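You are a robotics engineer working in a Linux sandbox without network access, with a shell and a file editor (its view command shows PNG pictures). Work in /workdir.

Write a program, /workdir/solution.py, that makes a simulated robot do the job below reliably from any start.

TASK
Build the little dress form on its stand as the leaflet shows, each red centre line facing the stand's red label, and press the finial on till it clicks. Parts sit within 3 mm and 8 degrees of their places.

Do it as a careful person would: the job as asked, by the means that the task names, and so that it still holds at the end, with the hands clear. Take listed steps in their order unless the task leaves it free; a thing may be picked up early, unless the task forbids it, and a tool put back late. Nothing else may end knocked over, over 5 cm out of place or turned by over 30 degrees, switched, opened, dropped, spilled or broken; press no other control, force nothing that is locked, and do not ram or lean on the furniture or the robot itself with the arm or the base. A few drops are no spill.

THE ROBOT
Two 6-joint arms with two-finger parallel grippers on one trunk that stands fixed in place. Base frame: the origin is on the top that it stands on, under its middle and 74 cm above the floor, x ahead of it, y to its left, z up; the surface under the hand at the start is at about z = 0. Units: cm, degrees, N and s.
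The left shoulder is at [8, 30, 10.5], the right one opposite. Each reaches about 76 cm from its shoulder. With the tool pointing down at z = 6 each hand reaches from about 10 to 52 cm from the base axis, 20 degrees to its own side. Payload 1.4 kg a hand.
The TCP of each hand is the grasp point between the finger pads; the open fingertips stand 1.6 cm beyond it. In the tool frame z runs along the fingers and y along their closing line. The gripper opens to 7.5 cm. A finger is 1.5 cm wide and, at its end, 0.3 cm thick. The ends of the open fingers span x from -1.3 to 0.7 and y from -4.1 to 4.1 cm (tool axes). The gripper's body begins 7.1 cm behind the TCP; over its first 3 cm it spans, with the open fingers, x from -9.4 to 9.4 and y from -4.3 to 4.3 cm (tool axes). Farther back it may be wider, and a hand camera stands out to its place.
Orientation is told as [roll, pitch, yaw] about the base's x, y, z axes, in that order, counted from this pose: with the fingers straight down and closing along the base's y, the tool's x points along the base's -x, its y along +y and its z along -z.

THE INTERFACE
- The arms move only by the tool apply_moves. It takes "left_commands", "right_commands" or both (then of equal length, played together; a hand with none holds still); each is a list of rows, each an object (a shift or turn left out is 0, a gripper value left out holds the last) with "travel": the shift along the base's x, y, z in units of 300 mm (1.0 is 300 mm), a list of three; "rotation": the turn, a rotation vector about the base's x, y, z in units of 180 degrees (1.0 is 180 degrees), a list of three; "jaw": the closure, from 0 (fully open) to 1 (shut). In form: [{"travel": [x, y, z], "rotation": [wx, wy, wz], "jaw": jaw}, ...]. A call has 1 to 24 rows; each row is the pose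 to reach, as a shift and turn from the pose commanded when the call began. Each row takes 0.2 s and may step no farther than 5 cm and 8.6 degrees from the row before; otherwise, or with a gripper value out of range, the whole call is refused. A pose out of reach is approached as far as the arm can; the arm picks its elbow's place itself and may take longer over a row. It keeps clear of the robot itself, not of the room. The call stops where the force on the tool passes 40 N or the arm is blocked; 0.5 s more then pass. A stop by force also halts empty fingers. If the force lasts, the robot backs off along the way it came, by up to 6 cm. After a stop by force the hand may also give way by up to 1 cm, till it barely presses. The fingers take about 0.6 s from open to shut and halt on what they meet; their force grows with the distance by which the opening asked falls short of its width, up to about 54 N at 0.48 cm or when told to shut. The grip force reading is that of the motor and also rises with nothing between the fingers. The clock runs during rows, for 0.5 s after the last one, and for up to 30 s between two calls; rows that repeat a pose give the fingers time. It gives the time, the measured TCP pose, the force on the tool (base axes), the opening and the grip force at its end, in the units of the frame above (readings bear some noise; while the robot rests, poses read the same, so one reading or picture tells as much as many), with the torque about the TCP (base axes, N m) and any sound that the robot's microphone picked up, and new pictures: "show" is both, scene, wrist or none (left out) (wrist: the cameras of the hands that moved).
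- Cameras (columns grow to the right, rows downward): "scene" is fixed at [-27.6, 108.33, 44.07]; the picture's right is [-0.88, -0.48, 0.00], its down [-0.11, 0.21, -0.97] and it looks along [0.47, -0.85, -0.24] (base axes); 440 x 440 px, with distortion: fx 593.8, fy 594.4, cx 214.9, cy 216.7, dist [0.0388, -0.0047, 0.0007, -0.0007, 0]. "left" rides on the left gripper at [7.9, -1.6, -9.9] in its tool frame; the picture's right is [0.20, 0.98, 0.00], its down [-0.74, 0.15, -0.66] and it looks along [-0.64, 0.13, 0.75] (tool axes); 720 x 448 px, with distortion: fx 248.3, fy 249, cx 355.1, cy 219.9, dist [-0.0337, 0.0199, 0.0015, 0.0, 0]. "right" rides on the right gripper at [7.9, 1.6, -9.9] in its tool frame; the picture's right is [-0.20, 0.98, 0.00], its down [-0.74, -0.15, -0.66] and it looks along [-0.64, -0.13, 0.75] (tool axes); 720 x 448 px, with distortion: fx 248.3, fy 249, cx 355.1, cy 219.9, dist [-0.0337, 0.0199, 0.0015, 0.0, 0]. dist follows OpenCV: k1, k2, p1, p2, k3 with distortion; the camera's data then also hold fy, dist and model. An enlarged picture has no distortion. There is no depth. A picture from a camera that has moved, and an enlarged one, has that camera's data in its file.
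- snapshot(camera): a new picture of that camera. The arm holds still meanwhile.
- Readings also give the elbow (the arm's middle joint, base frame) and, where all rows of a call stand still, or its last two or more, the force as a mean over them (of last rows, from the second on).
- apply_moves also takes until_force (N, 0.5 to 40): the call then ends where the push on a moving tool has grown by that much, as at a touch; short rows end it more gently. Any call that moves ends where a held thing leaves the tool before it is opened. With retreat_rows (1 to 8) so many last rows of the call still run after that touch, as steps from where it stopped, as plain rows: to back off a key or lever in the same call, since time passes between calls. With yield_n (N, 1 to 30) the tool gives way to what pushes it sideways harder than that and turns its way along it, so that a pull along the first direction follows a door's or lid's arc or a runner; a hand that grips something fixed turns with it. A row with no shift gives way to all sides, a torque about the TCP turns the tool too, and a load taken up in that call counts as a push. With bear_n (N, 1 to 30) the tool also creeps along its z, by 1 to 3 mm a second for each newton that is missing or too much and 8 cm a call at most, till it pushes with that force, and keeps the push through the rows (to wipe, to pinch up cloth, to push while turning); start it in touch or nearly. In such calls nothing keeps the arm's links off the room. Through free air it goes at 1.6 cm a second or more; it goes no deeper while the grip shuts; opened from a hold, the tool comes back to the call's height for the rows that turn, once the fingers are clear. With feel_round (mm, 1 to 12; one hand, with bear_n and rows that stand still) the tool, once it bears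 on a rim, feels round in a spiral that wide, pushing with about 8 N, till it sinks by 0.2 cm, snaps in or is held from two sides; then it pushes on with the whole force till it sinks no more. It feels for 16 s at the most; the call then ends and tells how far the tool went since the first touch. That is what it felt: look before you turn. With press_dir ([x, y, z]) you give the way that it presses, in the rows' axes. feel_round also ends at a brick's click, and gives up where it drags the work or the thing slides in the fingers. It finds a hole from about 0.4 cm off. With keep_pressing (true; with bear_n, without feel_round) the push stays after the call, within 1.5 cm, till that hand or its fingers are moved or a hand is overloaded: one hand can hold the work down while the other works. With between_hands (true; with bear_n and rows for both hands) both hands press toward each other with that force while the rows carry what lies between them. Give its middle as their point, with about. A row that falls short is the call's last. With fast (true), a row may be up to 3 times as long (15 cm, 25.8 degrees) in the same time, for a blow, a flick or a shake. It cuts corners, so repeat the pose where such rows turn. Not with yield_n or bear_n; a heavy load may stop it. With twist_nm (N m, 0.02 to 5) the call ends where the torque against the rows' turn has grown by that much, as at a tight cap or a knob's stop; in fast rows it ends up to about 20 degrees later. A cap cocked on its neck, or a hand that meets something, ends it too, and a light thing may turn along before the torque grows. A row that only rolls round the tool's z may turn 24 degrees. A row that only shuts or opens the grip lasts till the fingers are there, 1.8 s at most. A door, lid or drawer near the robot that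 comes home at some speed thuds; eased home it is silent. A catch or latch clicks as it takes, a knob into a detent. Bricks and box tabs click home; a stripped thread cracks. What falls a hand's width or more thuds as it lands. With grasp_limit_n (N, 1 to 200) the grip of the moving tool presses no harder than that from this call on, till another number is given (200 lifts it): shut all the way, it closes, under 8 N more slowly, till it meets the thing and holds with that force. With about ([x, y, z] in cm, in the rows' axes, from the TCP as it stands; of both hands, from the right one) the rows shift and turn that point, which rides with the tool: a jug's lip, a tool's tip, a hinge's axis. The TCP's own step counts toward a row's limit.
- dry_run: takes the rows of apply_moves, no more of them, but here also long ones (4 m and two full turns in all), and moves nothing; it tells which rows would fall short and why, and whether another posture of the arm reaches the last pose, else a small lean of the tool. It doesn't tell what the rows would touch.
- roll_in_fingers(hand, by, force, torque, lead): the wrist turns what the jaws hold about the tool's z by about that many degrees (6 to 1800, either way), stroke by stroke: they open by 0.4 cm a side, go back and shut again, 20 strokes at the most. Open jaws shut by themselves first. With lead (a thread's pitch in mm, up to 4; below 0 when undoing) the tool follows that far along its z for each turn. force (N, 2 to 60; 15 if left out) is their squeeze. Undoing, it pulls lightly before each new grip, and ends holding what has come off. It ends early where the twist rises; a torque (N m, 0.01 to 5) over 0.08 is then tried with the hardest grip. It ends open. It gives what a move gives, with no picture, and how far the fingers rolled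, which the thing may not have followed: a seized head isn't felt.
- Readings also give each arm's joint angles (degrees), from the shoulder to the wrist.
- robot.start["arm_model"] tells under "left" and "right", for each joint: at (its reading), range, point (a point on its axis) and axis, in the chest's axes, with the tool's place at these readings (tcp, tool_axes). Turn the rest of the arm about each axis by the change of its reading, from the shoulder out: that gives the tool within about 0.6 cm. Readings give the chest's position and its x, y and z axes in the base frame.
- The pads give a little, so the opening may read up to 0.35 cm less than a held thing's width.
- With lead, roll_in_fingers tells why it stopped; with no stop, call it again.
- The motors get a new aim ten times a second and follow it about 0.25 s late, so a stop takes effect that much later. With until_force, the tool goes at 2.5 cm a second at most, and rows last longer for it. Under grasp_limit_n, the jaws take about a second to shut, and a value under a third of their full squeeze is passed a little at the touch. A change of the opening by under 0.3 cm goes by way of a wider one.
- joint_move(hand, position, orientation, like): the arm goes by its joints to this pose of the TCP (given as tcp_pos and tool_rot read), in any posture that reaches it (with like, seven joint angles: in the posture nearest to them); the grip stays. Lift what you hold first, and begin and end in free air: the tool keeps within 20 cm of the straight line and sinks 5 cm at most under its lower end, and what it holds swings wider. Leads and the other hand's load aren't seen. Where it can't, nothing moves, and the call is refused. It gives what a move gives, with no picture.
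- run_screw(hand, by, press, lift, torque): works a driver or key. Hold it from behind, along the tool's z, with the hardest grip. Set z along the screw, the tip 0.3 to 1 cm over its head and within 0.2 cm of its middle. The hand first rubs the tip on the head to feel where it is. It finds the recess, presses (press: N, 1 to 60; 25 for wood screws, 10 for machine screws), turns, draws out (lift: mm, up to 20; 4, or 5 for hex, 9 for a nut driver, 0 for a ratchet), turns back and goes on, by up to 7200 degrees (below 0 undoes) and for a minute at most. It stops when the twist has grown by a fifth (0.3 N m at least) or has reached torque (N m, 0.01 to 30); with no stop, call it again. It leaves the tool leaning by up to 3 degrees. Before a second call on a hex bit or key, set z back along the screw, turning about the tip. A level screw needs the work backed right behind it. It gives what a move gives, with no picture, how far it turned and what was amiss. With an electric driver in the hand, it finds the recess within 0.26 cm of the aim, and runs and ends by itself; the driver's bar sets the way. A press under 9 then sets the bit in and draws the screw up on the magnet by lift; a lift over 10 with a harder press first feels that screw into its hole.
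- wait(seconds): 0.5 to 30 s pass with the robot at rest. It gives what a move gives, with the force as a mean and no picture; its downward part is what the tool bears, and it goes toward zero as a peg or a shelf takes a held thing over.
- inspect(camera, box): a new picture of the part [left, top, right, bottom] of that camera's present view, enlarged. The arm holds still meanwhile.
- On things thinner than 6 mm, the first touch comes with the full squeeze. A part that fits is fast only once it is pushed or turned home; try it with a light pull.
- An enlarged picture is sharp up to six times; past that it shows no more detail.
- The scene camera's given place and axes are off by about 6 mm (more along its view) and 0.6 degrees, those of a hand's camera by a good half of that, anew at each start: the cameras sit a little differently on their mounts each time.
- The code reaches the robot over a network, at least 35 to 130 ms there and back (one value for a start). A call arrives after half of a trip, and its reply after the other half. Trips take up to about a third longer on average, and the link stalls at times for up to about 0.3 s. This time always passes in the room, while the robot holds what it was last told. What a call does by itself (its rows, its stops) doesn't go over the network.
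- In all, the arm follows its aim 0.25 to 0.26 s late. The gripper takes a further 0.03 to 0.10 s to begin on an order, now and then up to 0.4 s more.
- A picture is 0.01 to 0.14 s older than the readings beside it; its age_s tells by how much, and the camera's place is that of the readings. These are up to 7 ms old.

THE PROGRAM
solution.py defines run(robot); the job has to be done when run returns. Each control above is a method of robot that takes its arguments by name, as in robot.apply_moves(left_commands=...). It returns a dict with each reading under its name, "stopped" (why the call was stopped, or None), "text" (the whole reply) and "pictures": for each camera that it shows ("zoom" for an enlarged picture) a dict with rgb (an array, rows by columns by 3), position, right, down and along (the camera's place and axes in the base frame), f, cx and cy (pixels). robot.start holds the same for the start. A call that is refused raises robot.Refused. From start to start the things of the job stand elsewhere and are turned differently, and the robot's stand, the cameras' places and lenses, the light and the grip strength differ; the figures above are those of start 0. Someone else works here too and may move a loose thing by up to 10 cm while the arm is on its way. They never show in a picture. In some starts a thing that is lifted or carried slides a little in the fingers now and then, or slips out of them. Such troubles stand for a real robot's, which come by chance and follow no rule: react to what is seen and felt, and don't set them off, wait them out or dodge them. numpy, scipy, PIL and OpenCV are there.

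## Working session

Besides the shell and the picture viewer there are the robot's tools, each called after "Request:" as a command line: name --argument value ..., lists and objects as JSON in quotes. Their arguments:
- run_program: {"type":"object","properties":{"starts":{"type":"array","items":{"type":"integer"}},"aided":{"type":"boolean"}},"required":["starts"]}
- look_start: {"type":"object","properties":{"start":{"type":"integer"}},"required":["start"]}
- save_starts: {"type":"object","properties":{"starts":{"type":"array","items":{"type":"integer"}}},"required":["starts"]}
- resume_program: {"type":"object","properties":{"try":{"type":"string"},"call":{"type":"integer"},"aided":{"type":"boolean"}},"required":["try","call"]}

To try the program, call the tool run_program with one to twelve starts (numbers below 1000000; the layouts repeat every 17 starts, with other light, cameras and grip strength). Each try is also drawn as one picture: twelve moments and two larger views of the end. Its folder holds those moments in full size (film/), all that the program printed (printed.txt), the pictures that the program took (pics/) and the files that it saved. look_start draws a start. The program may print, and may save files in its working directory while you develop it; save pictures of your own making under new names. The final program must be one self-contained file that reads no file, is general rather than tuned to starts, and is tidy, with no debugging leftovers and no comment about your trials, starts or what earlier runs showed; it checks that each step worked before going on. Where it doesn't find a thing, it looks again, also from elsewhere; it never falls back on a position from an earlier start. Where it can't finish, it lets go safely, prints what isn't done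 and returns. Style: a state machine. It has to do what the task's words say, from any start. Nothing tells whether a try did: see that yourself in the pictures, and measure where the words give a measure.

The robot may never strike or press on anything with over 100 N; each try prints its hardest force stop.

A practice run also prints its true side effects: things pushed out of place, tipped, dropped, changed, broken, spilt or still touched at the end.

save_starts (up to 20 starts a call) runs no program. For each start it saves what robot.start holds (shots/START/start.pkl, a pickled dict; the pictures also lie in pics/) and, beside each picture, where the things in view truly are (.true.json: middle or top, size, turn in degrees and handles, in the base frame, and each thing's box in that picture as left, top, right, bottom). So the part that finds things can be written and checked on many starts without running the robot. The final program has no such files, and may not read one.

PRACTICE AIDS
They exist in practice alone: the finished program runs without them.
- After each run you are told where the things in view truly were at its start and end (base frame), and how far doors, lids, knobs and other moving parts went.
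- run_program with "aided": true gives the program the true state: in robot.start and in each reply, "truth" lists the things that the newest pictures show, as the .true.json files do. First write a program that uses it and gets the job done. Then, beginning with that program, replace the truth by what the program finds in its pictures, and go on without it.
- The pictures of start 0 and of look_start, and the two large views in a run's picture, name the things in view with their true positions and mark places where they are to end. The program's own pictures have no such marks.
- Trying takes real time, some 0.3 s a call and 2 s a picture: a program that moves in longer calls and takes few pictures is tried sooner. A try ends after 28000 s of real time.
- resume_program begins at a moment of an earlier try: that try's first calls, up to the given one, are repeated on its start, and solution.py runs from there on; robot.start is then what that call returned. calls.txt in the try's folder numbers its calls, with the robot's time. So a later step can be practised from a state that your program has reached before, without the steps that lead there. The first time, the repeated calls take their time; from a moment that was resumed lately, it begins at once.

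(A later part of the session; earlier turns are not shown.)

Request:
run_program --starts '[1039,1050,1051,1052,1053,1054,1055,1056]'

```text
start 1039: the program ran to its end; ended at 834 s after 581 calls; force stops 0; side effects: none; picture: runs/042_start1039/film.png
truly, at the start (base frame, cm): square form pole middle [45.6, 21.0, 5.4], turned -90.0 degrees; skirt cage middle [48.2, 13.8, 2.1], turned -98.0 degrees; hip section middle [47.1, -24.3, 4.0], turned 159.0 degrees; waist section middle [44.9, 39.6, 2.8], turned -89.0 degrees; bust section middle [19.9, 35.7, 4.8], turned 70.0 degrees; form arm middle [47.2, 2.0, 4.2], turned -167.0 degrees; form arm middle [52.0, 30.0, 4.2], turned -52.0 degrees; neck plate middle [32.3, -24.0, 1.0], turned -48.0 degrees; wooden finial middle [40.7, 9.8, 2.1], turned -11.0 degrees; blue project board middle [35.6, 8.0, 1.4], turned -90.0 degrees; small form stand middle [31.6, 8.0, 2.6], turned -90.0 degrees
truly, at the end (base frame, cm): square form pole middle [31.6, 8.0, 6.8], turned -90.0 degrees; skirt cage middle [31.6, 8.0, 8.1], turned -90.0 degrees; hip section middle [31.7, 8.0, 13.0], turned -90.0 degrees; waist section middle [31.5, 8.0, 17.4], turned -90.0 degrees; bust section middle [31.1, 8.1, 22.6], turned -90.0 degrees; neck section middle [31.5, 8.1, 27.5], turned -91.0 degrees; form arm middle [31.5, 2.2, 21.3], turned -90.0 degrees; form arm middle [31.5, 13.9, 21.3], turned 90.0 degrees; neck plate middle [32.3, -24.0, 1.0], turned -48.0 degrees; wooden finial middle [36.7, 33.0, 2.1], turned 9.0 degrees
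Not done: plate, finial not in place (a pose is out of reach).

start 1050: the program ran to its end; ended at 1168 s after 789 calls; force stops 0; side effects: none; picture: runs/042_start1050/film.png
truly, at the start (base frame, cm): square form pole middle [45.6, 11.0, 5.4], turned -90.0 degrees; skirt cage middle [36.9, 26.6, 2.1], turned -112.0 degrees; hip section middle [38.0, -37.0, 3.9], turned -11.0 degrees; waist section middle [14.9, 16.2, 2.6], turned -179.0 degrees; bust section middle [50.8, 27.5, 4.8], turned -144.0 degrees; neck section middle [27.4, -11.8, 2.5], turned 147.0 degrees; form arm middle [39.2, -2.9, 4.2], turned 171.0 degrees; form arm middle [25.2, 8.9, 4.2], turned -39.0 degrees; neck plate middle [21.6, 0.5, 1.0], turned 0.0 degrees; wooden finial middle [26.1, -24.0, 2.1], turned -86.0 degrees; blue project board middle [35.6, -2.0, 1.4], turned -90.0 degrees; small form stand middle [31.6, -2.0, 2.6], turned -90.0 degrees; dress form leaflet middle [65.4, -2.0, 13.3], turned -90.0 degrees
truly, at the end (base frame, cm): square form pole middle [31.6, -2.0, 6.8], turned -180.0 degrees; skirt cage middle [31.6, -2.0, 8.1], turned 90.0 degrees; hip section middle [31.7, -2.0, 13.0], turned -90.0 degrees; waist section middle [31.6, -2.0, 17.4], turned -90.0 degrees; bust section middle [31.2, -2.0, 22.6], turned -89.0 degrees; neck section middle [31.6, -2.0, 27.5], turned -89.0 degrees; form arm middle [31.7, -7.9, 21.3], turned -89.0 degrees; form arm middle [31.6, 3.8, 21.3], turned 90.0 degrees
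The form is built and the finial has clicked.

start 1051: the program ran to its end; ended at 969 s after 668 calls; force stops 0; side effects: none; picture: runs/042_start1051/film.png
truly, at the start (base frame, cm): square form pole middle [45.6, 16.0, 5.4], turned -90.0 degrees; skirt cage middle [20.0, 8.0, 2.1], turned 5.0 degrees; hip section middle [38.2, -20.6, 4.0], turned -123.0 degrees; waist section middle [38.6, 13.6, 2.8], turned 4.0 degrees; bust section middle [45.1, 36.3, 4.8], turned -94.0 degrees; neck section middle [25.1, -7.8, 2.5], turned -41.0 degrees; form arm middle [18.8, -4.6, 4.2], turned -129.0 degrees; form arm middle [54.0, 27.2, 4.2], turned -7.0 degrees; neck plate middle [41.7, 5.9, 1.0], turned 59.0 degrees; wooden finial middle [23.6, -0.4, 2.1], turned -38.0 degrees; blue project board middle [35.6, 3.0, 1.4], turned -90.0 degrees; dress form leaflet middle [65.4, 3.0, 13.3], turned -90.0 degrees
truly, at the end (base frame, cm): skirt cage middle [31.6, 3.0, 8.1], turned 90.0 degrees; hip section middle [31.8, 3.0, 13.0], turned -90.0 degrees; waist section middle [31.5, 3.1, 17.4], turned -90.0 degrees; bust section middle [31.1, 3.1, 22.6], turned -90.0 degrees; neck section middle [31.5, 3.0, 27.5], turned -90.0 degrees; form arm middle [31.5, -2.8, 21.3], turned -90.0 degrees; form arm middle [31.5, 8.9, 21.3], turned 90.0 degrees; neck plate middle [31.5, 3.1, 28.4], turned 12.0 degrees; wooden finial middle [31.5, 3.1, 30.3], turned -8.0 degrees
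The form is built and the finial has clicked.

start 1052: the program ran to its end; ended at 1276 s after 854 calls; force stops 0; side effects: none; picture: runs/042_start1052/film.png
truly, at the start (base frame, cm): square form pole middle [45.6, 11.0, 5.4], turned -90.0 degrees; skirt cage middle [19.2, 10.0, 2.1], turned -38.0 degrees; hip section middle [45.1, -1.9, 4.0], turned -87.0 degrees; waist section middle [47.2, 29.3, 2.8], turned -167.0 degrees; bust section middle [36.2, 10.0, 4.8], turned -23.0 degrees; neck section middle [36.6, -21.2, 2.5], turned 15.0 degrees; form arm middle [19.5, 0.5, 4.2], turned -30.0 degrees; form arm middle [10.7, -13.9, 3.6], turned 68.0 degrees; neck plate middle [37.2, -13.6, 1.0], turned -46.0 degrees; wooden finial middle [49.3, 9.2, 2.1], turned 91.0 degrees; blue project board middle [35.6, -2.0, 1.4], turned -90.0 degrees; small form stand middle [31.6, -2.0, 2.6], turned -90.0 degrees; dress form leaflet middle [65.4, -2.0, 13.3], turned -90.0 degrees
truly, at the end (base frame, cm): square form pole middle [31.6, -2.0, 6.8], turned -180.0 degrees; skirt cage middle [31.6, -2.0, 8.1], turned -90.0 degrees; hip section middle [31.7, -2.0, 13.0], turned -89.0 degrees; waist section middle [31.5, -2.0, 17.4], turned -89.0 degrees; bust section middle [31.2, -2.0, 22.6], turned -89.0 degrees; neck section middle [31.6, -2.0, 27.5], turned -89.0 degrees; form arm middle [31.5, 3.9, 21.3], turned 91.0 degrees; form arm middle [31.7, -7.9, 21.3], turned -89.0 degrees
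The form is built and the finial has clicked.

start 1053: the program ran to its end; ended at 1110 s after 678 calls; force stops 0; side effects: none; picture: runs/042_start1053/film.png
truly, at the start (base frame, cm): square form pole middle [45.6, 21.0, 5.4], turned -90.0 degrees; skirt cage middle [13.7, 12.9, 1.8], turned 11.0 degrees; hip section middle [28.5, -8.0, 4.0], turned -53.0 degrees; waist section middle [37.6, 38.2, 2.8], turned -3.0 degrees; bust section middle [43.0, 29.9, 4.8], turned -161.0 degrees; neck section middle [35.2, -17.8, 2.5], turned 137.0 degrees; form arm middle [22.3, -23.8, 4.2], turned -35.0 degrees; form arm middle [37.1, 21.5, 4.2], turned -71.0 degrees; neck plate middle [42.2, -2.4, 1.0], turned 88.0 degrees; wooden finial middle [17.9, -8.4, 2.1], turned -30.0 degrees; blue project board middle [35.6, 8.0, 1.4], turned -90.0 degrees; small form stand middle [31.6, 8.0, 2.6], turned -90.0 degrees; dress form leaflet middle [65.4, 8.0, 13.3], turned -90.0 degrees
truly, at the end (base frame, cm): square form pole middle [31.6, 8.0, 6.8], turned 180.0 degrees; skirt cage middle [31.6, 8.0, 8.1], turned 89.0 degrees; hip section middle [31.8, 8.0, 13.0], turned -90.0 degrees; waist section middle [31.6, 8.0, 17.4], turned -90.0 degrees; bust section middle [31.2, 8.0, 22.6], turned -90.0 degrees; neck section middle [31.6, 8.0, 27.5], turned -92.0 degrees; form arm middle [31.6, 2.1, 21.3], turned -90.0 degrees; form arm middle [31.6, 13.8, 21.3], turned 90.0 degrees; neck plate middle [32.2, 0.3, 1.0], turned 123.0 degrees; wooden finial middle [17.9, -8.4, 2.1], turned -30.0 degrees
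Not done: plate, finial not in place (there is no way to take the plate).

start 1054: the program ran to its end; ended at 985 s after 637 calls; force stops 0; side effects: none; picture: runs/042_start1054/film.png
truly, at the start (base frame, cm): square form pole middle [45.6, 11.0, 5.4], turned -90.0 degrees; hip section middle [46.6, -8.8, 4.0], turned -180.0 degrees; waist section middle [8.8, -10.3, 2.2], turned -83.0 degrees; bust section middle [34.6, 23.6, 4.8], turned -16.0 degrees; neck section middle [37.6, -31.8, 2.5], turned -88.0 degrees; form arm middle [52.2, -21.3, 4.2], turned -79.0 degrees; form arm middle [33.8, 37.1, 3.6], turned 0.0 degrees; neck plate middle [19.7, -15.8, 1.0], turned 92.0 degrees; wooden finial middle [49.0, -34.2, 2.1], turned -135.0 degrees; blue project board middle [35.6, -2.0, 1.4], turned -90.0 degrees; small form stand middle [31.6, -2.0, 2.6], turned -90.0 degrees; dress form leaflet middle [65.4, -2.0, 13.3], turned -90.0 degrees
truly, at the end (base frame, cm): hip section middle [31.8, -2.0, 13.0], turned -90.0 degrees; waist section middle [31.5, -1.9, 17.4], turned -90.0 degrees; bust section middle [31.1, -2.0, 22.6], turned -90.0 degrees; neck section middle [31.5, -2.0, 27.5], turned -90.0 degrees; form arm middle [31.5, -7.8, 21.3], turned -90.0 degrees; form arm middle [31.5, 3.9, 21.3], turned 90.0 degrees; neck plate middle [31.5, -2.0, 28.4], turned 105.0 degrees; wooden finial middle [31.5, -2.0, 30.3], turned -82.0 degrees
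The form is built and the finial has clicked.

start 1055: the program ran to its end; ended at 929 s after 627 calls; force stops 0; side effects: none; picture: runs/042_start1055/film.png
truly, at the start (base frame, cm): square form pole middle [45.6, 31.0, 5.4], turned -90.0 degrees; skirt cage middle [19.0, 35.7, 2.1], turned -25.0 degrees; hip section middle [42.3, -16.5, 4.0], turned -103.0 degrees; waist section middle [38.1, 43.4, 2.8], turned -58.0 degrees; bust section middle [45.3, 19.0, 4.8], turned -166.0 degrees; neck section middle [32.2, 31.7, 2.5], turned 29.0 degrees; form arm middle [24.2, -20.8, 3.6], turned 100.0 degrees; form arm middle [19.3, 50.0, 4.2], turned 136.0 degrees; neck plate middle [17.2, -5.4, 1.0], turned 39.0 degrees; wooden finial middle [28.7, -12.4, 2.1], turned -167.0 degrees; blue project board middle [35.6, 18.0, 1.4], turned -90.0 degrees; small form stand middle [31.6, 18.0, 2.6], turned -90.0 degrees; dress form leaflet middle [65.6, 16.4, 13.3], turned -90.0 degrees
truly, at the end (base frame, cm): square form pole middle [31.6, 18.0, 6.8], turned -90.0 degrees; skirt cage middle [31.6, 18.0, 8.1], turned -89.0 degrees; hip section middle [31.8, 18.0, 13.0], turned -90.0 degrees; waist section middle [31.7, 18.0, 17.4], turned -90.0 degrees; bust section middle [31.3, 18.0, 22.6], turned -90.0 degrees; neck section middle [31.8, 18.0, 27.5], turned -91.0 degrees; form arm middle [31.7, 12.1, 21.3], turned -90.0 degrees; form arm middle [31.7, 23.8, 21.3], turned 90.0 degrees; neck plate middle [31.8, 18.0, 28.4], turned 84.0 degrees; wooden finial middle [31.7, 18.0, 30.3], turned -138.0 degrees; small form stand middle [31.6, 18.0, 2.6], turned -90.0 degrees; blue project board middle [35.6, 18.0, 1.4], turned -90.0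 degrees
The form is built and the finial has clicked.

start 1056: the program ran to its end; ended at 875 s after 601 calls; force stops 0; side effects: none; picture: runs/042_start1056/film.png
truly, at the start (base frame, cm): square form pole middle [45.6, 21.0, 5.4], turned -90.0 degrees; skirt cage middle [48.2, 13.8, 2.1], turned -98.0 degrees; hip section middle [47.1, -24.3, 4.0], turned 159.0 degrees; waist section middle [44.9, 39.6, 2.8], turned -89.0 degrees; bust section middle [19.9, 35.7, 4.8], turned 70.0 degrees; neck section middle [24.1, -18.8, 2.5], turned -120.0 degrees; form arm middle [47.2, 2.0, 4.2], turned -167.0 degrees; form arm middle [52.0, 30.0, 4.2], turned -52.0 degrees; neck plate middle [32.3, -24.0, 1.0], turned -48.0 degrees; wooden finial middle [40.7, 9.8, 2.1], turned -11.0 degrees; blue project board middle [35.6, 8.0, 1.4], turned -90.0 degrees; small form stand middle [31.6, 8.0, 2.6], turned -90.0 degrees
truly, at the end (base frame, cm): square form pole middle [31.6, 8.0, 6.8], turned -90.0 degrees; skirt cage middle [31.6, 8.0, 8.1], turned -90.0 degrees; hip section middle [31.9, 8.0, 13.0], turned -90.0 degrees; waist section middle [31.6, 8.0, 17.4], turned -90.0 degrees; bust section middle [31.3, 8.0, 22.6], turned -90.0 degrees; neck section middle [31.7, 8.0, 27.5], turned -91.0 degrees; form arm middle [31.6, 2.1, 21.3], turned -90.0 degrees; form arm middle [31.7, 13.9, 21.3], turned 90.0 degrees; neck plate middle [31.7, 7.9, 28.4], turned -56.0 degrees; wooden finial middle [31.7, 8.0, 30.3], turned -36.0 degrees
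The form is built and the finial has clicked.
```

```bash
cd /workdir; cp solution_v1.py solution.py; grep -n -A45 "== CHOOSE neck" runs/042_start1039/log.txt | tail -60 | cut -c1-170; echo; echo ======; grep -n -B3 -A12 "plate" runs/042_start1053/log.txt | grep -v "round\|settle" | sed -n 12,140p | cut -c1-170
```

```text
386:== CHOOSE neck call 548 clock 778.0 real 1363 cpu 129
387-   plan plate 4 left grip yaw -30 tilt 45 w 3.0 FINAL [31.78  8.62 27.94] yaw -15.9 lean 0.4
388-== FETCH plate call 548 clock 778.0 real 1363 cpu 129
389-TROUBLE Trouble('a pose is out of reach')
390-== RECOVER plate call 551 clock 787.3 real 1372 cpu 130
391-== CHOOSE plate call 552 clock 788.8 real 1373 cpu 130
392-   plan plate 4 left grip yaw -30 tilt 45 w 3.0 FINAL [31.78  8.62 27.94] yaw -15.9 lean 0.4
393-== FETCH plate call 552 clock 788.8 real 1373 cpu 130
394-TROUBLE Trouble('a pose is out of reach')
395-== RECOVER plate call 553 clock 790.2 real 1374 cpu 130
396-== CHOOSE plate call 554 clock 791.5 real 1375 cpu 130
397-   plan plate 4 left grip yaw -30 tilt 45 w 3.0 FINAL [31.78  8.62 27.94] yaw -15.9 lean 0.4
398-== FETCH plate call 554 clock 791.5 real 1376 cpu 131
399-TROUBLE Trouble('a pose is out of reach')
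400-== RECOVER plate call 555 clock 793.0 real 1378 cpu 131
401-== CHOOSE plate call 556 clock 794.4 real 1379 cpu 131
402-   plan plate 4 left grip yaw -30 tilt 45 w 3.0 FINAL [31.78  8.62 27.94] yaw -15.9 lean 0.4
403-== FETCH plate call 556 clock 794.4 real 1380 cpu 131
404-TROUBLE Trouble('a pose is out of reach')
405-== RECOVER plate call 557 clock 795.8 real 1381 cpu 132
406-== CHOOSE plate call 558 clock 797.1 real 1382 cpu 132
407-   plan plate 4 left grip yaw -30 tilt 45 w 3.0 FINAL [31.78  8.62 27.94] yaw -15.9 lean 0.4
408-== FETCH plate call 558 clock 797.1 real 1383 cpu 132
409-TROUBLE Trouble('a pose is out of reach')
410-== RECOVER plate call 559 clock 798.6 real 1385 cpu 132
411-== CHOOSE plate call 560 clock 800.1 real 1386 cpu 132
412-   plan plate 4 left grip yaw -30 tilt 45 w 3.0 FINAL [31.78  8.62 27.94] yaw -15.9 lean 0.4
413-== FETCH plate call 560 clock 800.1 real 1386 cpu 133
414-TROUBLE Trouble('a pose is out of reach')
415-== RECOVER plate call 561 clock 801.5 real 1388 cpu 133
416-== CHOOSE plate call 562 clock 802.9 real 1389 cpu 133
417-   plan plate 4 left grip yaw -30 tilt 45 w 3.0 FINAL [31.78  8.62 27.94] yaw -15.9 lean 0.4
418-== FETCH plate call 562 clock 802.9 real 1389 cpu 133
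419-TROUBLE Trouble('a pose is out of reach')
420-== RECOVER plate call 563 clock 804.3 real 1391 cpu 133
421-== CHOOSE plate call 564 clock 805.6 real 1392 cpu 133
422-   plan plate 4 left grip yaw -30 tilt 45 w 3.0 FINAL [31.78  8.62 27.94] yaw -15.9 lean 0.4
423-== FETCH plate call 564 clock 805.6 real 1392 cpu 134
424-TROUBLE Trouble('a pose is out of reach')
425-== RECOVER plate call 565 clock 807.1 real 1394 cpu 134
426-== CHOOSE plate call 566 clock 808.5 real 1395 cpu 134
427-   plan plate 4 left grip yaw -30 tilt 45 w 3.0 FINAL [31.78  8.62 27.94] yaw -15.9 lean 0.4
428-== FETCH plate call 566 clock 808.5 real 1395 cpu 134
429-TROUBLE Trouble('a pose is out of reach')
430-== RECOVER plate call 567 clock 809.9 real 1397 cpu 135
431-== CHOOSE plate call 568 clock 811.3 real 1398 cpu 135

======
31-== FETCH pole call 46 clock 104.7 real 176 cpu 28
34-      refit 0.85 #51 pole [45.59 21.12  0.63] yaw -0.7 lean 0.8
35-      pinned False
36-   at [ 0.02 -0.02  0.07] [ 1.5 -0.8 -0.3]
--
38-== PRESENT pole call 58 clock 119.6 real 190 cpu 28
42-      refit 0.65 #69 pole [31.69  8.5   6.86] yaw -88.4 lean 1.3
43-   sight [0.28 4.85 2.67] base 0.71 [-0.6  0.5 -1. ]
44-   slid 0.24 2.7
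45-== LINE_UP pole call 69 clock 136.7 real 215 cpu 30
47-      refit 0.70 #75 pole [31.47  8.24  4.98] yaw -90.2 lean 0.3
48-   sight [0.08 2.97 0.37] base 0.70 [ 1.8 -0.2  0.6]
49-   slid 0.08 0.5
50-== ENTER pole call 76 clock 142.6 real 223 cpu 30
51-   push 2.16 [0.11 0.13 2.37] [-1.2  0.4 -1.4]
52-   push 2.16 [0.04 0.05 2.34] [-0.9 -0.3 -0.1]
53-   push 2.16 [0.04 0.05 2.01] [-0.4 -0.6 -0.3]
--
74-   at [ 0.03  0.05 -0.01] [ 1.  -0.4  0.2]
75-   gap 5.39 5.4
76-== PRESENT cage call 109 clock 183.2 real 274 cpu 33
79-      refit 0.70 #119 cage [31.21  8.34 13.6 ] yaw 89.8 lean 0.2
80-   sight [0.23 6.99 0.71] base 0.68 [-0.6  0.4 -1.1]
81-   slid 0.09 0.8
82-== LINE_UP cage call 119 clock 208.0 real 320 cpu 43
84-      refit 0.69 #125 cage [31.55  8.39  9.64] yaw 89.6 lean 1.1
85-   sight [0.22 3.03 0.45] base 0.66 [ 0.4 -0.4  0.1]
86-   slid 0.02 0.1
87-== ENTER cage call 126 clock 215.0 real 336 cpu 44
88-   push 2.36 [-0.08 -0.02  2.43] [ 0.6 -0.6 -0.2]
89-      refit 0.68 #130 cage [31.37  8.2   9.03] yaw 89.5 lean 1.0
--
109-      refit 0.88 #149 hip [28.06 -7.87  0.58] yaw -53.9 lean 0.1
110-      pinned False
111-   at [-0.   -0.01  0.01] [0.3 0.9 0.2]
112-   gap 5.64 5.781623582540371
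113-== PRESENT hip call 155 clock 255.7 real 414 cpu 47
115-      refit 0.81 #164 hip [31.64  8.03 15.19] yaw -90.2 lean 0.6
116-   sight [0.34 5.61 1.25] base 0.63 [ 0.2 -0.8 -0.2]
117-   slid 0.12 0.6
118-== LINE_UP hip call 164 clock 271.1 real 459 cpu 52
122-      refit 0.85 #172 hip [31.5   8.28 12.07] yaw -90.4 lean 1.0
123-   sight [0.17 2.51 0.29] base 0.72 [-0.5  0.6 -1.5]
124-   slid 0.02 0.1
125-== ENTER hip call 173 clock 279.8 real 478 cpu 52
126-   push 1.63 [0.02 0.05 1.68] [ 0.7 -0.3 -0.4]
--
147-   gap 2.29 2.36
148-== PRESENT waist call 207 clock 331.3 real 575 cpu 60
151-      refit 0.84 #216 waist [31.65  8.2  18.65] yaw -90.0 lean 0.9
152-   sight [0.18 3.45 0.87] base 0.71 [ 0.2 -0.8 -0.2]
153-   slid 0.09 0.6
154-== LINE_UP waist call 216 clock 346.2 real 602 cpu 62
158-      refit 0.83 #224 waist [31.35  8.35 16.8 ] yaw -90.4 lean 0.2
159-   sight [0.15 1.61 0.38] base 0.80 [ 0.1 -0.2 -0.6]
160-   slid 0.04 0.2
161-== ENTER waist call 225 clock 353.7 real 614 cpu 62
162-   push 0.78 [ 0.03 -0.02  0.81] [-0.8  0.2 -1. ]
--
233-   gap 2.51 2.7011543194931753
234-== SET_DOWN first arm call 331 clock 495.6 real 824 cpu 77
237-      refit 0.96 #336 arm [ 26.37 -16.86   6.57] yaw 139.6 lean 1.4
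238-   slid 0.09 1.1
239-   down [-0.11  0.01  0.04] [0.6 0.9 4.4]
240-      refit 0.95 #343 arm [ 26.18 -16.88   0.61] yaw 126.5 lean 0.0
241-      pinned False
242-== CHOOSE first arm call 343 clock 515.8 real 857 cpu 79
243-   plan first arm 99 right grip yaw 180 tilt 35 w 2.7 FINAL [31.38  1.85 17.67] yaw -90.1 lean 0.1
244-== FETCH first arm call 343 clock 515.8 real 859 cpu 80
247-      refit 0.90 #349 arm [ 26.23 -16.88   0.62] yaw 126.5 lean 0.1
248-      pinned False
--
318-== SET_DOWN second arm call 457 clock 712.6 real 1197 cpu 128
322-      refit 0.89 #462 arm [ 26.42 -11.93   6.84] yaw 101.2 lean 0.1
323-   slid 0.11 1.6
324-   down [-0.11 -0.03 -0.01] [-1.4 -1.   1.4]
325-      refit 0.88 #469 arm [ 26.14 -11.69   0.61] yaw 100.5 lean 0.1
326-      pinned False
327-== CHOOSE second arm call 469 clock 732.7 real 1236 cpu 130
328-   plan second arm 99 left grip yaw -167 tilt 50 w 2.6 FINAL [31.38 14.41 17.77] yaw 90.3 lean 0.6
329-== FETCH second arm call 469 clock 732.7 real 1237 cpu 131
332-      refit 0.83 #476 arm [ 26.16 -11.66   0.62] yaw 100.5 lean 0.1
333-      pinned False
--
395-      refit 0.69 #572 neck [31.38  8.13 25.54] yaw -90.9 lean 0.4
396-   check neck [ 0.01 -0.01  0.44] neck [31.38  8.13 25.54] yaw -90.9 lean 0.4
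397-== CHOOSE neck call 572 clock 887.1 real 1493 cpu 163
398:   plan plate 4 right grip yaw 30 tilt 10 w 3.0 stage [ 21.23 -16.72   0.6 ] yaw 0.0 lean 0.0
399:== FETCH plate call 572 clock 887.1 real 1493 cpu 164
401:      refit 0.88 #578 plate [42.01 -2.23  0.59] yaw 1.7 lean 1.1
402-      pinned False
403-   at [ 0.1  -0.02  0.09] [-1.4 -2.5  1.5]
404-   gap 2.82 3.0051096103513704
405:== SET_DOWN plate call 588 clock 911.1 real 1521 cpu 165
407:      refit 0.86 #592 plate [ 21.06 -16.97   4.06] yaw -0.1 lean 0.8
408-   slid 0.15 1.1
409-   down [0.08 0.11 0.03] [-0.5 -0.5  4.1]
410:      refit 0.88 #599 plate [ 21.27 -16.59   0.59] yaw -0.0 lean 0.0
411-      pinned False
412:== CHOOSE plate call 599 clock 924.1 real 1541 cpu 166
413:   plan plate 99 left grip yaw -75 tilt 45 w 3.0 FINAL [31.37  8.12 27.95] yaw 29.1 lean 0.4
414:== FETCH plate call 599 clock 924.1 real 1541 cpu 166
416:      refit 0.89 #606 plate [ 21.26 -16.63   0.62] yaw -0.0 lean 0.1
417-      pinned False
418-   at [ 0.   -0.07  0.04] [-0.4  0.9  1.2]
419-   gap 2.88 3.0093652503455646
420:== PRESENT plate call 613 clock 967.6 real 1598 cpu 185
421-   [614] extra {'heard': 'thud', 'stopped in row 20 (left hand)': 'the held thing left the tool; the commanded pose is now the measured one'}
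422-   [614] stopped: stopped in row 20 (left hand): the held thing left the tool; the commanded pose is now the measured one
423-TROUBLE Trouble('the part has left the fingers')
424:== RECOVER plate call 614 clock 972.8 real 1603 cpu 186
425:== SEARCH plate call 615 clock 974.4 real 1605 cpu 186
426:      find plate UPRIGHT [0.75 0.25 0.  ]
427:   found plate plate [31.84  0.6   0.68] yaw 7.3 lean 0.3
428:== CHOOSE plate call 626 clock 991.0 real 1624 cpu 188
429:   plan plate 4 None
430:TROUBLE Trouble('there is no way to take the plate')
431:== RECOVER plate call 626 clock 991.0 real 1627 cpu 191
432:== CHOOSE plate call 627 clock 995.7 real 1630 cpu 191
433:== SEARCH plate call 627 clock 995.7 real 1630 cpu 191
434:      find plate UPRIGHT [0.66 0.2  0.24]
435:   found plate plate [31.96  0.52  0.58] yaw 7.2 lean 0.5
436:== CHOOSE plate call 638 clock 1018.0 real 1654 cpu 197
437:   plan plate 4 None
438:TROUBLE Trouble('there is no way to take the plate')
439:== RECOVER plate call 638 clock 1018.0 real 1657 cpu 200
440:== CHOOSE plate call 639 clock 1022.5 real 1660 cpu 200
441:== SEARCH plate call 639 clock 1022.5 real 1660 cpu 200
442:      find plate UPRIGHT [0.65 0.26 0.2 ]
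```

```bash
cd /workdir && for r in runs/042*; do echo $r; grep -h "TROUBLE\|stopped\|extra" $r/log.txt | cut -c1-170 | sort | uniq -c; grep -c "== SEARCH" $r/log.txt; done; cat src/f_room.py
```

```text
runs/042_start1039
     16 TROUBLE Trouble('a pose is out of reach')
      1 TROUBLE Trouble('the fingers missed the first arm')
0
runs/042_start1050
      1    [451] extra {'heard': 'thud', 'stopped in row 12 (right hand)': 'the held thing left the tool; the commanded pose is now the measured one'}
      1    [451] stopped: stopped in row 12 (right hand): the held thing left the tool; the commanded pose is now the measured one
      1    [772] extra {'heard': 'snap'}
      1 TROUBLE Trouble('the part has left the fingers')
1
runs/042_start1051
      1    [651] extra {'heard': 'snap'}
1
runs/042_start1052
      1    [836] extra {'heard': 'snap'}
      1 TROUBLE Trouble('the fingers missed the hip')
      2 TROUBLE Trouble('the second arm does not show in the fingers')
1
runs/042_start1053
      1    [256] extra {'heard': 'thud', 'stopped in row 12 (left hand)': 'the held thing left the tool; the commanded pose is now the measured one'}
      1    [256] stopped: stopped in row 12 (left hand): the held thing left the tool; the commanded pose is now the measured one
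      1    [614] extra {'heard': 'thud', 'stopped in row 20 (left hand)': 'the held thing left the tool; the commanded pose is now the measured one'}
      1    [614] stopped: stopped in row 20 (left hand): the held thing left the tool; the commanded pose is now the measured one
      2 TROUBLE Trouble('the part has left the fingers')
      5 TROUBLE Trouble('there is no way to take the plate')
7
runs/042_start1054
      1    [524] extra {'heard': 'thud', 'stopped in row 17 (left hand)': 'the held thing left the tool; the commanded pose is now the measured one'}
      1    [524] stopped: stopped in row 17 (left hand): the held thing left the tool; the commanded pose is now the measured one
      1    [620] extra {'heard': 'snap'}
      1 TROUBLE Trouble('the hip has slid in the fingers')
      1 TROUBLE Trouble('the part has left the fingers')
1
runs/042_start1055
      1    [610] extra {'heard': 'snap'}
0
runs/042_start1056
      1    [584] extra {'heard': 'snap'}
1

# ---------------------------------------------------------------- keeping clear of things

TRAVEL_MARGIN = 1.6
WORK_MARGIN = 0.4
OVER_PARTS = 8.8
LEVERS = np.array([60.0, 60, 50, 30, 25, 14])
MAST = np.array([[0, 0, 2.5, 5.6], [0, 0, 8.5, 4.4]] + [[-0.36 * h, 0, 11 + h, 2.4] for h in range(0, 60, 3)])


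def link_balls(joints):
    """Spheres that cover an arm from its foot to the wrist."""
    shoulder, elbow, wrist, knuckle, motor = joints
    centres = [np.linspace(shoulder * [1, 1, 0.4], shoulder, 2), np.linspace(shoulder, elbow, 8)[1:],
               np.linspace(elbow, wrist, 8)[1:], [knuckle, motor]]
    return np.c_[np.concatenate(centres), [5.5] * 2 + [5.2] + [5] * 6 + [5] * 2 + [3.8] * 5 + [4.2] * 2]


def foot_gap(hand, P):
    """How far points are from the space that the robot keeps clear round an arm's foot plate and turret."""
    local = np.abs(P - TURRET * [1, SIDE[hand], 0])
    beyond = local - [2.7, 10.1, 4.2]
    plate = np.linalg.norm(beyond.clip(0), axis=1) + beyond.max(1).clip(None, 0) - 1
    return np.minimum(plate, np.maximum(np.hypot(local[:, 0], local[:, 1]) - 6.15, local[:, 2] - 8.9))


class Posture:
    """An arm at some joint angles, with its load, as an obstacle."""

    def __init__(self, hand, q, gap, load=None):
        T, joints = forward(hand, q)
        self.balls = link_balls(joints)
        self.things = [Thing('gripper', gripper_shape(hand, round(gap, 1)), T)] + ([load.moved(T @ load.pose)] if load else [])


def cruising(hand, q, gap, load):
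    """Joint angles that lift the hand and its load straight up over all loose parts, leaning it no more than needed."""
    T = forward(hand, q)[0]
    skin = gripper_shape(hand, round(gap, 1)).skin[::3]
    if load is not None:
        skin = np.r_[skin, carry(load.pose, load.shape.skin[::3])]
    for lean in range(0, 60, 5):
        leaning = pose(T[:3, 3], rz(-SIDE[hand] * q[0]) @ ry(-lean) @ rz(SIDE[hand] * q[0]) @ T[:3, :3])
        rise = OVER_PARTS + TRAVEL_MARGIN + 0.6 - carry(leaning, skin)[:, 2].min()
        if rise < 0.3 and lean == 0:
            break
        raised = joints_for(hand, shifted(leaning, rise * EZ))
        if joint_room(raised) > 5:
            return raised
    return q


def backing_off(q, room):
    """Steps out of a tight place, each in the direction that gains most room."""
    steps = np.degrees(np.diag(1.6 / LEVERS))
    for _ in range(4):
        if room(q) > TRAVEL_MARGIN + 1:
            return
        slope = np.array([room(q + 0.3 * step) - room(q - 0.3 * step) for step in steps])
        q = np.clip(q + unit(slope) @ steps, JOINT_LOW + 3, JOINT_HIGH - 3)
        yield q


def drawn_in(q):
    """The arm drawn back towards its foot, by halves and in full."""
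    back = np.r_[min(q[0], 55), -22, 96, 66, 90, q[5]]
    return [(q + back) / 2, back]


def way_is_free(a, b, margins, room):
    """Whether the straight way in joint space keeps the margin, or near its ends what room there is."""
    length = np.linalg.norm(np.radians(b - a) * LEVERS)
    done = 0.0
    while done < length:
        margin = min(TRAVEL_MARGIN, margins[0] + 0.1 * done, margins[1] + 0.1 * (length - done))
        spare = room(a + (b - a) * done / length) - margin
        if spare < 0:
            return False
        done += np.clip(spare, 0.8, 3.0)
    return True


class Room:
    """The board, the things on the table, how high those may be that aren't found yet, and where the arms stand."""

    def __init__(self):
        self.board = None
        self.things = []
        self.unseen = 11.0
        self.arms = {}
        self.random = np.random.default_rng(1)

    def inside_board(self, P):
        """How far within the board's border the points lie."""
        return (BOARD_HALF - np.abs((P - self.board[:3, 3]) @ self.board[:3, :2])).min(-1)

    def floor(self, P):
        return np.where(self.inside_board(P) > -0.15, BOARD_TOP, 0.0)

    def leaflet_gap(self, P):
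        """Distance to the slope of the leaflet that stands behind the board."""
        behind = (P - self.board[:3, 3]) @ self.board[:3, 0] - BOARD_HALF[0] - 1.0
        return np.maximum(0.9 * (0.45 * P[:, 2] - behind), P[:, 2] - 28)

    def table_cells(self, centre, radius, step):
        """A grid of places round the centre at which a part could stand."""
        steps = np.arange(-radius, radius + 0.01, step)
        cells = np.array(list(itertools.product(centre[0] + steps, centre[1] + steps, [0])))
        cells[:, 2] = self.floor(cells)
        feet = cdist(cells[:, :2], TURRET[:2] * [[0, 0], [1, 1], [1, -1]]).min(1)
        free = (feet > 6) & (cells[:, 0] > -10) & (np.abs(cells[:, 1]) < 60) & (self.leaflet_gap(cells) > 0.5)
        return cells[free & (np.linalg.norm(cells[:, :2] - centre[:2], axis=1) <= radius)]

    def clearance(self, hand, q, gap, load=None, above=0.0, ignore=(), other=None, enough=4.0):
        """The least room around an arm at joint angles q and around its load, which are to stay above a height."""
        own = Posture(hand, q, gap, load)
        balls, movers = own.balls, own.things
        skins = [carry(mover.pose, mover.shape.skin[::3]) for mover in movers]
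        gaps = [(skin[:, 2] - self.floor(skin)).min() + spare for skin, spare in zip(skins, (0.35, 0.5))]
        gaps += [(balls[2:, 2] - balls[2:, 3]).min() - 1, (balls[-2, :3] - balls[1, :3]) @ rz(-SIDE[hand] * q[0])[:, 0] - 2]
        skin = np.concatenate(skins)
        gaps += [skin[:, 2].min() - max(above, self.unseen) + 0.5, self.leaflet_gap(skin).min() - 0.3,
                 (self.leaflet_gap(balls[:, :3]) - balls[:, 3]).min() - 1]
        other = other or self.arms[OTHER[hand]]
        fixed = np.r_[MAST, other.balls + [0, 0, 0, 2]]
        near = np.r_[fixed, balls[1:7] - [0, 0, 0, 1.6]]
        gaps += [(cdist(skin, near[:, :3]) - near[:, 3]).min() - 0.4, foot_gap(hand, skins[0]).min() - 0.1,
                 (cdist(balls[2:, :3], fixed[:, :3]) - balls[2:, 3:] - fixed[:, 3]).min()]
        for thing in [*self.things, *other.things]:
            if min(gaps) < 0:
                break
            if thing in ignore:
                continue
            middle, spare = thing.middle, 2.0 * (thing in other.things)
            close = np.linalg.norm(balls[:, :3] - middle, axis=1) - balls[:, 3] < thing.shape.radius + enough
            close[:2] = False
            near = [m for m in movers if np.linalg.norm(m.middle - middle) < m.shape.radius + thing.shape.radius + enough]
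            if close.any() or near:
                points = carry(thing.pose, thing.shape.skin)
                gaps += [mover.gap(points).min() - spare for mover in near]
                gaps += [(cdist(points[::3], balls[close, :3]) - balls[close, 3]).min() - 0.5 - spare] if close.any() else []
        return min(gaps)

    def route(self, hand, start, goal, gap, load=None, effort=3):
        """Joint waypoints from start to goal, where possible higher than any loose part; None if there is no way."""
        if np.isnan(goal).any() or self.clearance(hand, goal, gap, load) < 0:
            return None
        stops = [start, cruising(hand, start, gap, load), cruising(hand, goal, gap, load), goal]
        if apart(forward(hand, start)[0], forward(hand, goal)[0])[0] > 5:
            ways = [self.search(hand, a, b, lambda q: self.clearance(hand, q, gap, load, above), load, min(effort, tries))
                    for a, b, above, tries in zip(stops, stops[1:], (0, OVER_PARTS, 0), (0, 2, 0))]
            if all(ways):
                return [start] + [q for way in ways for q in way[1:]]
        return self.search(hand, start, goal, lambda q: self.clearance(hand, q, gap, load), load, effort)

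    def search(self, hand, start, goal, room, load, effort):
        """A lazy roadmap search in joint space."""
        def lean(q):
            return 0 if load is None else lean_of(forward(hand, q)[0] @ load.pose)

        nodes, margins = [start, goal], [min(TRAVEL_MARGIN, room(q) - 0.25) for q in (start, goal)]
        if margins[1] < -0.25:
            return None
        most_lean = max(lean(start), lean(goal)) + 50
        known = {}
        for size in (0, 25, 60, 120)[:effort + 1]:
            if size == 25:
                ways_out = [q for end in (start, goal) for q in [*backing_off(end, room), *drawn_in(end)]]
                nodes += [q for q in ways_out if room(q) > 0.3 and lean(q) < most_lean]
                margins += [min(TRAVEL_MARGIN, room(q) - 0.25) for q in nodes[2:]]
            for _ in range(12 * size):
                if len(nodes) >= size:
                    break
                q = start + (goal - start) * np.clip(self.random.uniform(-0.3, 1.3), 0, 1)
                scatter = self.random.normal(size=6) * [12, 12, 12, 10, 6, 6] + [0, -14, 0, 0, 0, 0]
                q = q + scatter * self.random.uniform(0.3, 1 + size / 80)
                q = np.clip(q, JOINT_LOW + 8, np.minimum(JOINT_HIGH - 8, [150, 90, 160, 90, 170, 110]))
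                if q[2] > 40 and lean(q) < most_lean and room(q) > TRAVEL_MARGIN + 0.5:
                    nodes.append(q)
                    margins.append(TRAVEL_MARGIN)
            cost = cdist(*[np.array(nodes) * [1, 1, 1, 0.6, 0.5, 0.3]] * 2) + 6
            for _ in range(1 + 3 * size):
                for (i, j), free in known.items():
                    cost[i, j] = cost[j, i] = cost[i, j] * free
                before = dijkstra(cost, indices=1, return_predecessors=True)[1]
                if before[0] < 0:
                    break
                path = [0]
                while path[-1] != 1:
                    path.append(before[path[-1]])
                for i, j in zip(path, path[1:]):
                    if (i, j) not in known:
                        known[i, j] = way_is_free(nodes[i], nodes[j], (margins[i], margins[j]), room)
                    if not known[i, j]:
                        break
                else:
                    return [nodes[i] for i in path]
        return None
```

```bash
cd /workdir && sed -n '/^def forward/,$p' src/a_geom.py; cat t54.py; cat t48.py
```

```text
def forward(hand, q):
    """The tool's pose, and the places of shoulder, elbow, wrist, knuckle and wrist motor."""
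    side = SIDE[hand]
    R = rz(-side * q[0])
    fore, tip = np.radians([q[1] + q[2] - FOREARM_KINK, q[1]])
    shoulder = TURRET * [1, side, 1] + 2 * R[:, 0]
    elbow = shoulder + UPPER_ARM * R @ [np.sin(tip), 0, np.cos(tip)]
    wrist = elbow + FOREARM * R @ [np.sin(fore), 0, np.cos(fore)]
    R = R @ ry(q[1] + q[2] + q[3] - 180)
    knuckle = wrist - WRIST * R[:, 2]
    joints = np.array([shoulder, elbow, wrist, knuckle, knuckle + 5 * R[:, 0]])
    R = R @ rx(side * (q[4] - 90)) @ rz(side * q[5])
    return pose(knuckle - R @ [HAND_OFFSET, 0, HAND], R @ FINGERS_DOWN), joints


def joints_for(hand, T, stretch=0.96):
    """Joint angles for one tool pose or a stack of them; NaN where the arm is too short."""
    side = SIDE[hand]
    W = T[..., :3, 3] - HAND_OFFSET * T[..., :3, 0] - HAND * T[..., :3, 2] - TURRET * [1, side, 1]
    turn = np.arctan2(W[..., 1], W[..., 0])
    c, s = np.cos(turn)[..., None], np.sin(turn)[..., None]
    M = T[..., :3, :3] * np.diag(FINGERS_DOWN)
    out, across, up = c * M[..., 0, :] + s * M[..., 1, :], c * M[..., 1, :] - s * M[..., 0, :], M[..., 2, :]
    pitch = np.arctan2(out[..., 2], up[..., 2])
    r = np.hypot(W[..., 0], W[..., 1]) - 2 + WRIST * np.sin(pitch)
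    z = W[..., 2] + WRIST * np.cos(pitch)
    cosine = (r * r + z * z - UPPER_ARM ** 2 - FOREARM ** 2) / (2 * UPPER_ARM * FOREARM)
    bend = np.arccos(np.where(np.abs(cosine) < stretch, np.clip(cosine, -1, 1), np.nan))
    lift = np.arctan2(r, z) - np.arctan2(FOREARM * np.sin(bend), UPPER_ARM + FOREARM * np.cos(bend))
    q = np.stack([-side * turn, lift, bend, pitch - lift - bend, -side * np.arcsin(np.clip(across[..., 2], -1, 1)),
                  side * np.arctan2(across[..., 0], across[..., 1])], -1)
    return np.degrees(q) + [0, 0, FOREARM_KINK, 180 - FOREARM_KINK, 90, 0]


def joint_room(q):
    """Degrees left to the nearest joint stop."""
    return np.nan_to_num(np.minimum(q - JOINT_LOW, JOINT_HIGH - q).min(-1), nan=-99.0)


class ArmModel:
    """Maps motor readings to the true poses of camera and fingers; learns from located pictures."""
    SPREAD = np.r_[[2.5] * 6, [0.4] * 4, [2.0, 2.0, 0.5], [1.0, 1.0, 2.0], [0.35] * 3, [0.8, 0.8, 1.5]]
    REST = np.array([0.0, 10, 80, 65])
    NOISE = np.r_[np.radians([0.1] * 3), [0.045] * 3]

    def __init__(self, hand, mount):
        self.hand = hand
        self.mount = mount
        self.eye = mount
        self.foot = TURRET * [1, SIDE[hand], 0]
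        self.errors = np.zeros(len(self.SPREAD))
        self.covariance = np.diag(self.SPREAD ** 2)
        self.sightings = []

    def camera(self, q, errors=None):
        e = self.errors if errors is None else errors
        bent = q + e[:6]
        bent[1:5] += e[6:10] * np.radians(q[1:5] - np.r_[self.REST[1:], 90])
        T = forward(self.hand, bent)[0] @ pose(e[16:19], spin(np.radians(e[19:22]))) @ self.mount
        return pose(self.foot + e[10:13], spin(np.radians(e[13:16]))) @ shifted(T, -self.foot)

    def tool(self, q):
        return self.camera(q) @ inverse(self.eye)

    def joints(self, T):
        """Motor angles that truly bring the fingers to T."""
        read = T
        for _ in range(3):
            q = joints_for(self.hand, read)
            if np.isnan(q).any():
                return q
            read = read @ inverse(self.tool(q)) @ T
        return joints_for(self.hand, read)

    def slopes(self, q):
        T = self.camera(q)
        return np.array([difference(self.camera(q, self.errors + step), T)
                         for step in np.eye(len(self.errors)) * 1e-3]).T / 1e-3

    def doubt(self, q):
        """Covariance of the predicted camera pose."""
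        J = self.slopes(q)
        return J @ self.covariance @ J.T + np.diag(self.NOISE ** 2)

    def learn(self, q, T, covariance):
        weight = np.linalg.inv(covariance + np.diag(self.NOISE ** 2))
        self.sightings.append([q, T, weight, self.slopes(q)])
        early = len(self.sightings) < 8
        for _ in range(2 if early else 1):
            H = np.diag(self.SPREAD ** -2.0)
            g = -H @ self.errors
            for sighting in self.sightings:
                if early:
                    sighting[3] = self.slopes(sighting[0])
                at, seen, W, J = sighting
                r = difference(seen, self.camera(at))
                W = W if early else W / max(1, r @ W @ r / 15)
                H += J.T @ W @ J
                g += J.T @ W @ r
            self.covariance = np.linalg.inv(H)
            self.errors = self.errors + self.covariance @ g

    def rebase(self, T):
        """Takes what was learnt over into a frame that differs a little by T."""
        self.errors[10:13] = carry(T, self.foot + self.errors[10:13]) - self.foot
        self.errors[15] += yaw_of(T)
        for sighting in self.sightings:
            sighting[1] = T @ sighting[1]

# offline: can a part that lies after a drop be built in?  t48.py COUNT names...
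__name__='x'
exec(open('t25.py').read())
__name__='__main__'
DROPS=pickle.load(open('drops.pkl','rb')); MSG=[]
def log(tag,*a):
    if tag=='STATE': JOB[0]=a[1]
    if VERBOSE: _log(tag,*a)
    if tag=='TROUBLE': MSG.append(str(a[0])[:40] if isinstance(a[0],Trouble) else __import__('traceback').format_exc())
    if tag.strip()=='plan' and a[2]: MSG.append('%s:%s%s'%(a[0][:4],a[2].arm.hand[0],'F' if a[2].final else 'L' if is_lying(a[2].goal) else 'U'))
def search(self):
    self.setbacks[self.name]+=4
    for n in self.eyes.missing: self.parts[n]=self.eyes.last_seen[n]; self.room.things.append(self.parts[n])
    return State.CHOOSE
Job.search=search
_choose=Job.choose
Job.choose=lambda self: State.END if self.want in self.built else _choose(self)
Job.report=lambda self:None
def case(a):
    global N
    name,seed=a; rng=np.random.default_rng(seed); N=int(rng.integers(17)); del MSG[:]
    job=Job(Fake(N)); JOB[0]=job; survey(job); job.want=name; st=job.parts['stand'].middle
    for n in STEPS:
        if n==name: break
        job.parts[n].pose=job.place_of(n); job.built[n]=1
    for n in STEPS:
        t=job.parts[n]
        if n not in job.built and n!=name and np.linalg.norm((t.middle-st)[:2])<FORM_ZONE and n not in ('cage','hip','waist'):
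            s=job.planner.free_spots(t,[st]); t.pose=pose(s[rng.integers(len(s))],rz(rng.uniform(0,360)))
    part=job.parts[name]; home=part.middle.copy(); opts=DROPS.get(part.kind,[np.eye(4)])
    for _ in range(500):
        T=opts[rng.integers(len(opts))]; p=st+rz(rng.uniform(0,360))@EX*rng.uniform(5,13); p[2]=0
        part.pose=resting(job.room,part.kind,rz(rng.uniform(0,360))@T[:3,:3],p[None])[0]; P=points_of(part,2)
        if min(t.gap(P).min() for t in job.room.things if t is not part)>0.2 and job.room.leaflet_gap(P).min()>0 and np.linalg.norm(P[:,:2],axis=1).min()>6 and min(foot_gap(h,P).min() for h in HANDS)>0: break
    info='%s seed %d layout %d at %s stand %.0f lean %.0f axis %.0f'%(name,seed,N,np.round(part.middle[:2]),np.linalg.norm((part.middle-st)[:2]),lean_of(part.pose),np.degrees(np.arctan2(part.pose[1,2],part.pose[0,2])))
    for arm in job.rig.arms.values(): job.rig.park(arm)
    t0=time.process_time(); job.name=name; job.run(State.CHOOSE)
    return name in job.built,info+' cpu %.0f '%(time.process_time()-t0)+' '.join(dict.fromkeys(MSG) if len(MSG)>12 else MSG)
if sys.argv[1]=='one': print(case((sys.argv[2].replace('_',' '),int(sys.argv[3]))))
elif sys.argv[1]!='none':
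    from multiprocessing import Pool
    for name in sys.argv[2:]:
        name=name.replace('_',' ')
        with Pool(2) as p: res=p.map(case,[(name,s) for s in range(int(sys.argv[1]))],1)
        print(name,sum(r[0] for r in res),'/',len(res),flush=True)
        for ok,info in res:
            if not ok or os.environ.get('ALL'): print('  ','ok ' if ok else 'BAD',info,flush=True)
# offline: can a part that lies after a drop be built in?  t48.py COUNT names...
__name__='x'
exec(open('t25.py').read())
__name__='__main__'
DROPS=pickle.load(open('drops.pkl','rb')); MSG=[]
def log(tag,*a):
    if tag=='STATE': JOB[0]=a[1]
    if VERBOSE: _log(tag,*a)
    if tag=='TROUBLE': MSG.append(str(a[0])[:40] if isinstance(a[0],Trouble) else __import__('traceback').format_exc())
    if tag.strip()=='plan' and a[2]: MSG.append('%s:%s%s'%(a[0][:4],a[2].arm.hand[0],'F' if a[2].final else 'L' if is_lying(a[2].goal) else 'U'))
def search(self):
    self.setbacks[self.name]+=4
    for n in self.eyes.missing: self.parts[n]=self.eyes.last_seen[n]; self.room.things.append(self.parts[n])
    return State.CHOOSE
Job.search=search
_choose=Job.choose
Job.choose=lambda self: State.END if self.want in self.built else _choose(self)
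Job.report=lambda self:None
def case(a):
    global N
    name,seed=a; rng=np.random.default_rng(seed); N=int(rng.integers(17)); del MSG[:]
    job=Job(Fake(N)); JOB[0]=job; survey(job); job.want=name; st=job.parts['stand'].middle
    for n in STEPS:
        if n==name: break
        job.parts[n].pose=job.place_of(n); job.built[n]=1
    for n in STEPS:
        t=job.parts[n]
        if n not in job.built and n!=name and np.linalg.norm((t.middle-st)[:2])<FORM_ZONE and n not in ('cage','hip','waist'):
            s=job.planner.free_spots(t,[st]); t.pose=pose(s[rng.integers(len(s))],rz(rng.uniform(0,360)))
    part=job.parts[name]; home=part.middle.copy(); opts=[T for T in DROPS[part.kind] if lean_of(T)>25]
    for _ in range(500):
        T=opts[rng.integers(len(opts))]; p=home+(st-home)*rng.uniform(0,1)+rng.normal(size=3)*4; p[2]=0
        part.pose=resting(job.room,part.kind,rz(rng.uniform(0,360))@T[:3,:3],p[None])[0]; P=points_of(part,2)
        if min(t.gap(P).min() for t in job.room.things if t is not part)>0.2 and job.room.leaflet_gap(P).min()>0 and np.linalg.norm(P[:,:2],axis=1).min()>6 and min(foot_gap(h,P).min() for h in HANDS)>0: break
    info='%s seed %d layout %d at %s stand %.0f lean %.0f axis %.0f'%(name,seed,N,np.round(part.middle[:2]),np.linalg.norm((part.middle-st)[:2]),lean_of(part.pose),np.degrees(np.arctan2(part.pose[1,2],part.pose[0,2])))
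    for arm in job.rig.arms.values(): job.rig.park(arm)
    t0=time.process_time(); job.name=name; job.run(State.CHOOSE)
    return name in job.built,info+' cpu %.0f '%(time.process_time()-t0)+' '.join(dict.fromkeys(MSG) if len(MSG)>12 else MSG)
if sys.argv[1]=='one': print(case((sys.argv[2].replace('_',' '),int(sys.argv[3]))))
elif sys.argv[1]!='none':
    from multiprocessing import Pool
    for name in sys.argv[2:]:
        name=name.replace('_',' ')
        with Pool(2) as p: res=p.map(case,[(name,s) for s in range(int(sys.argv[1]))],1)
        print(name,sum(r[0] for r in res),'/',len(res),flush=True)
        for ok,info in res:
            if not ok or os.environ.get('ALL'): print('  ','ok ' if ok else 'BAD',info,flush=True)
```

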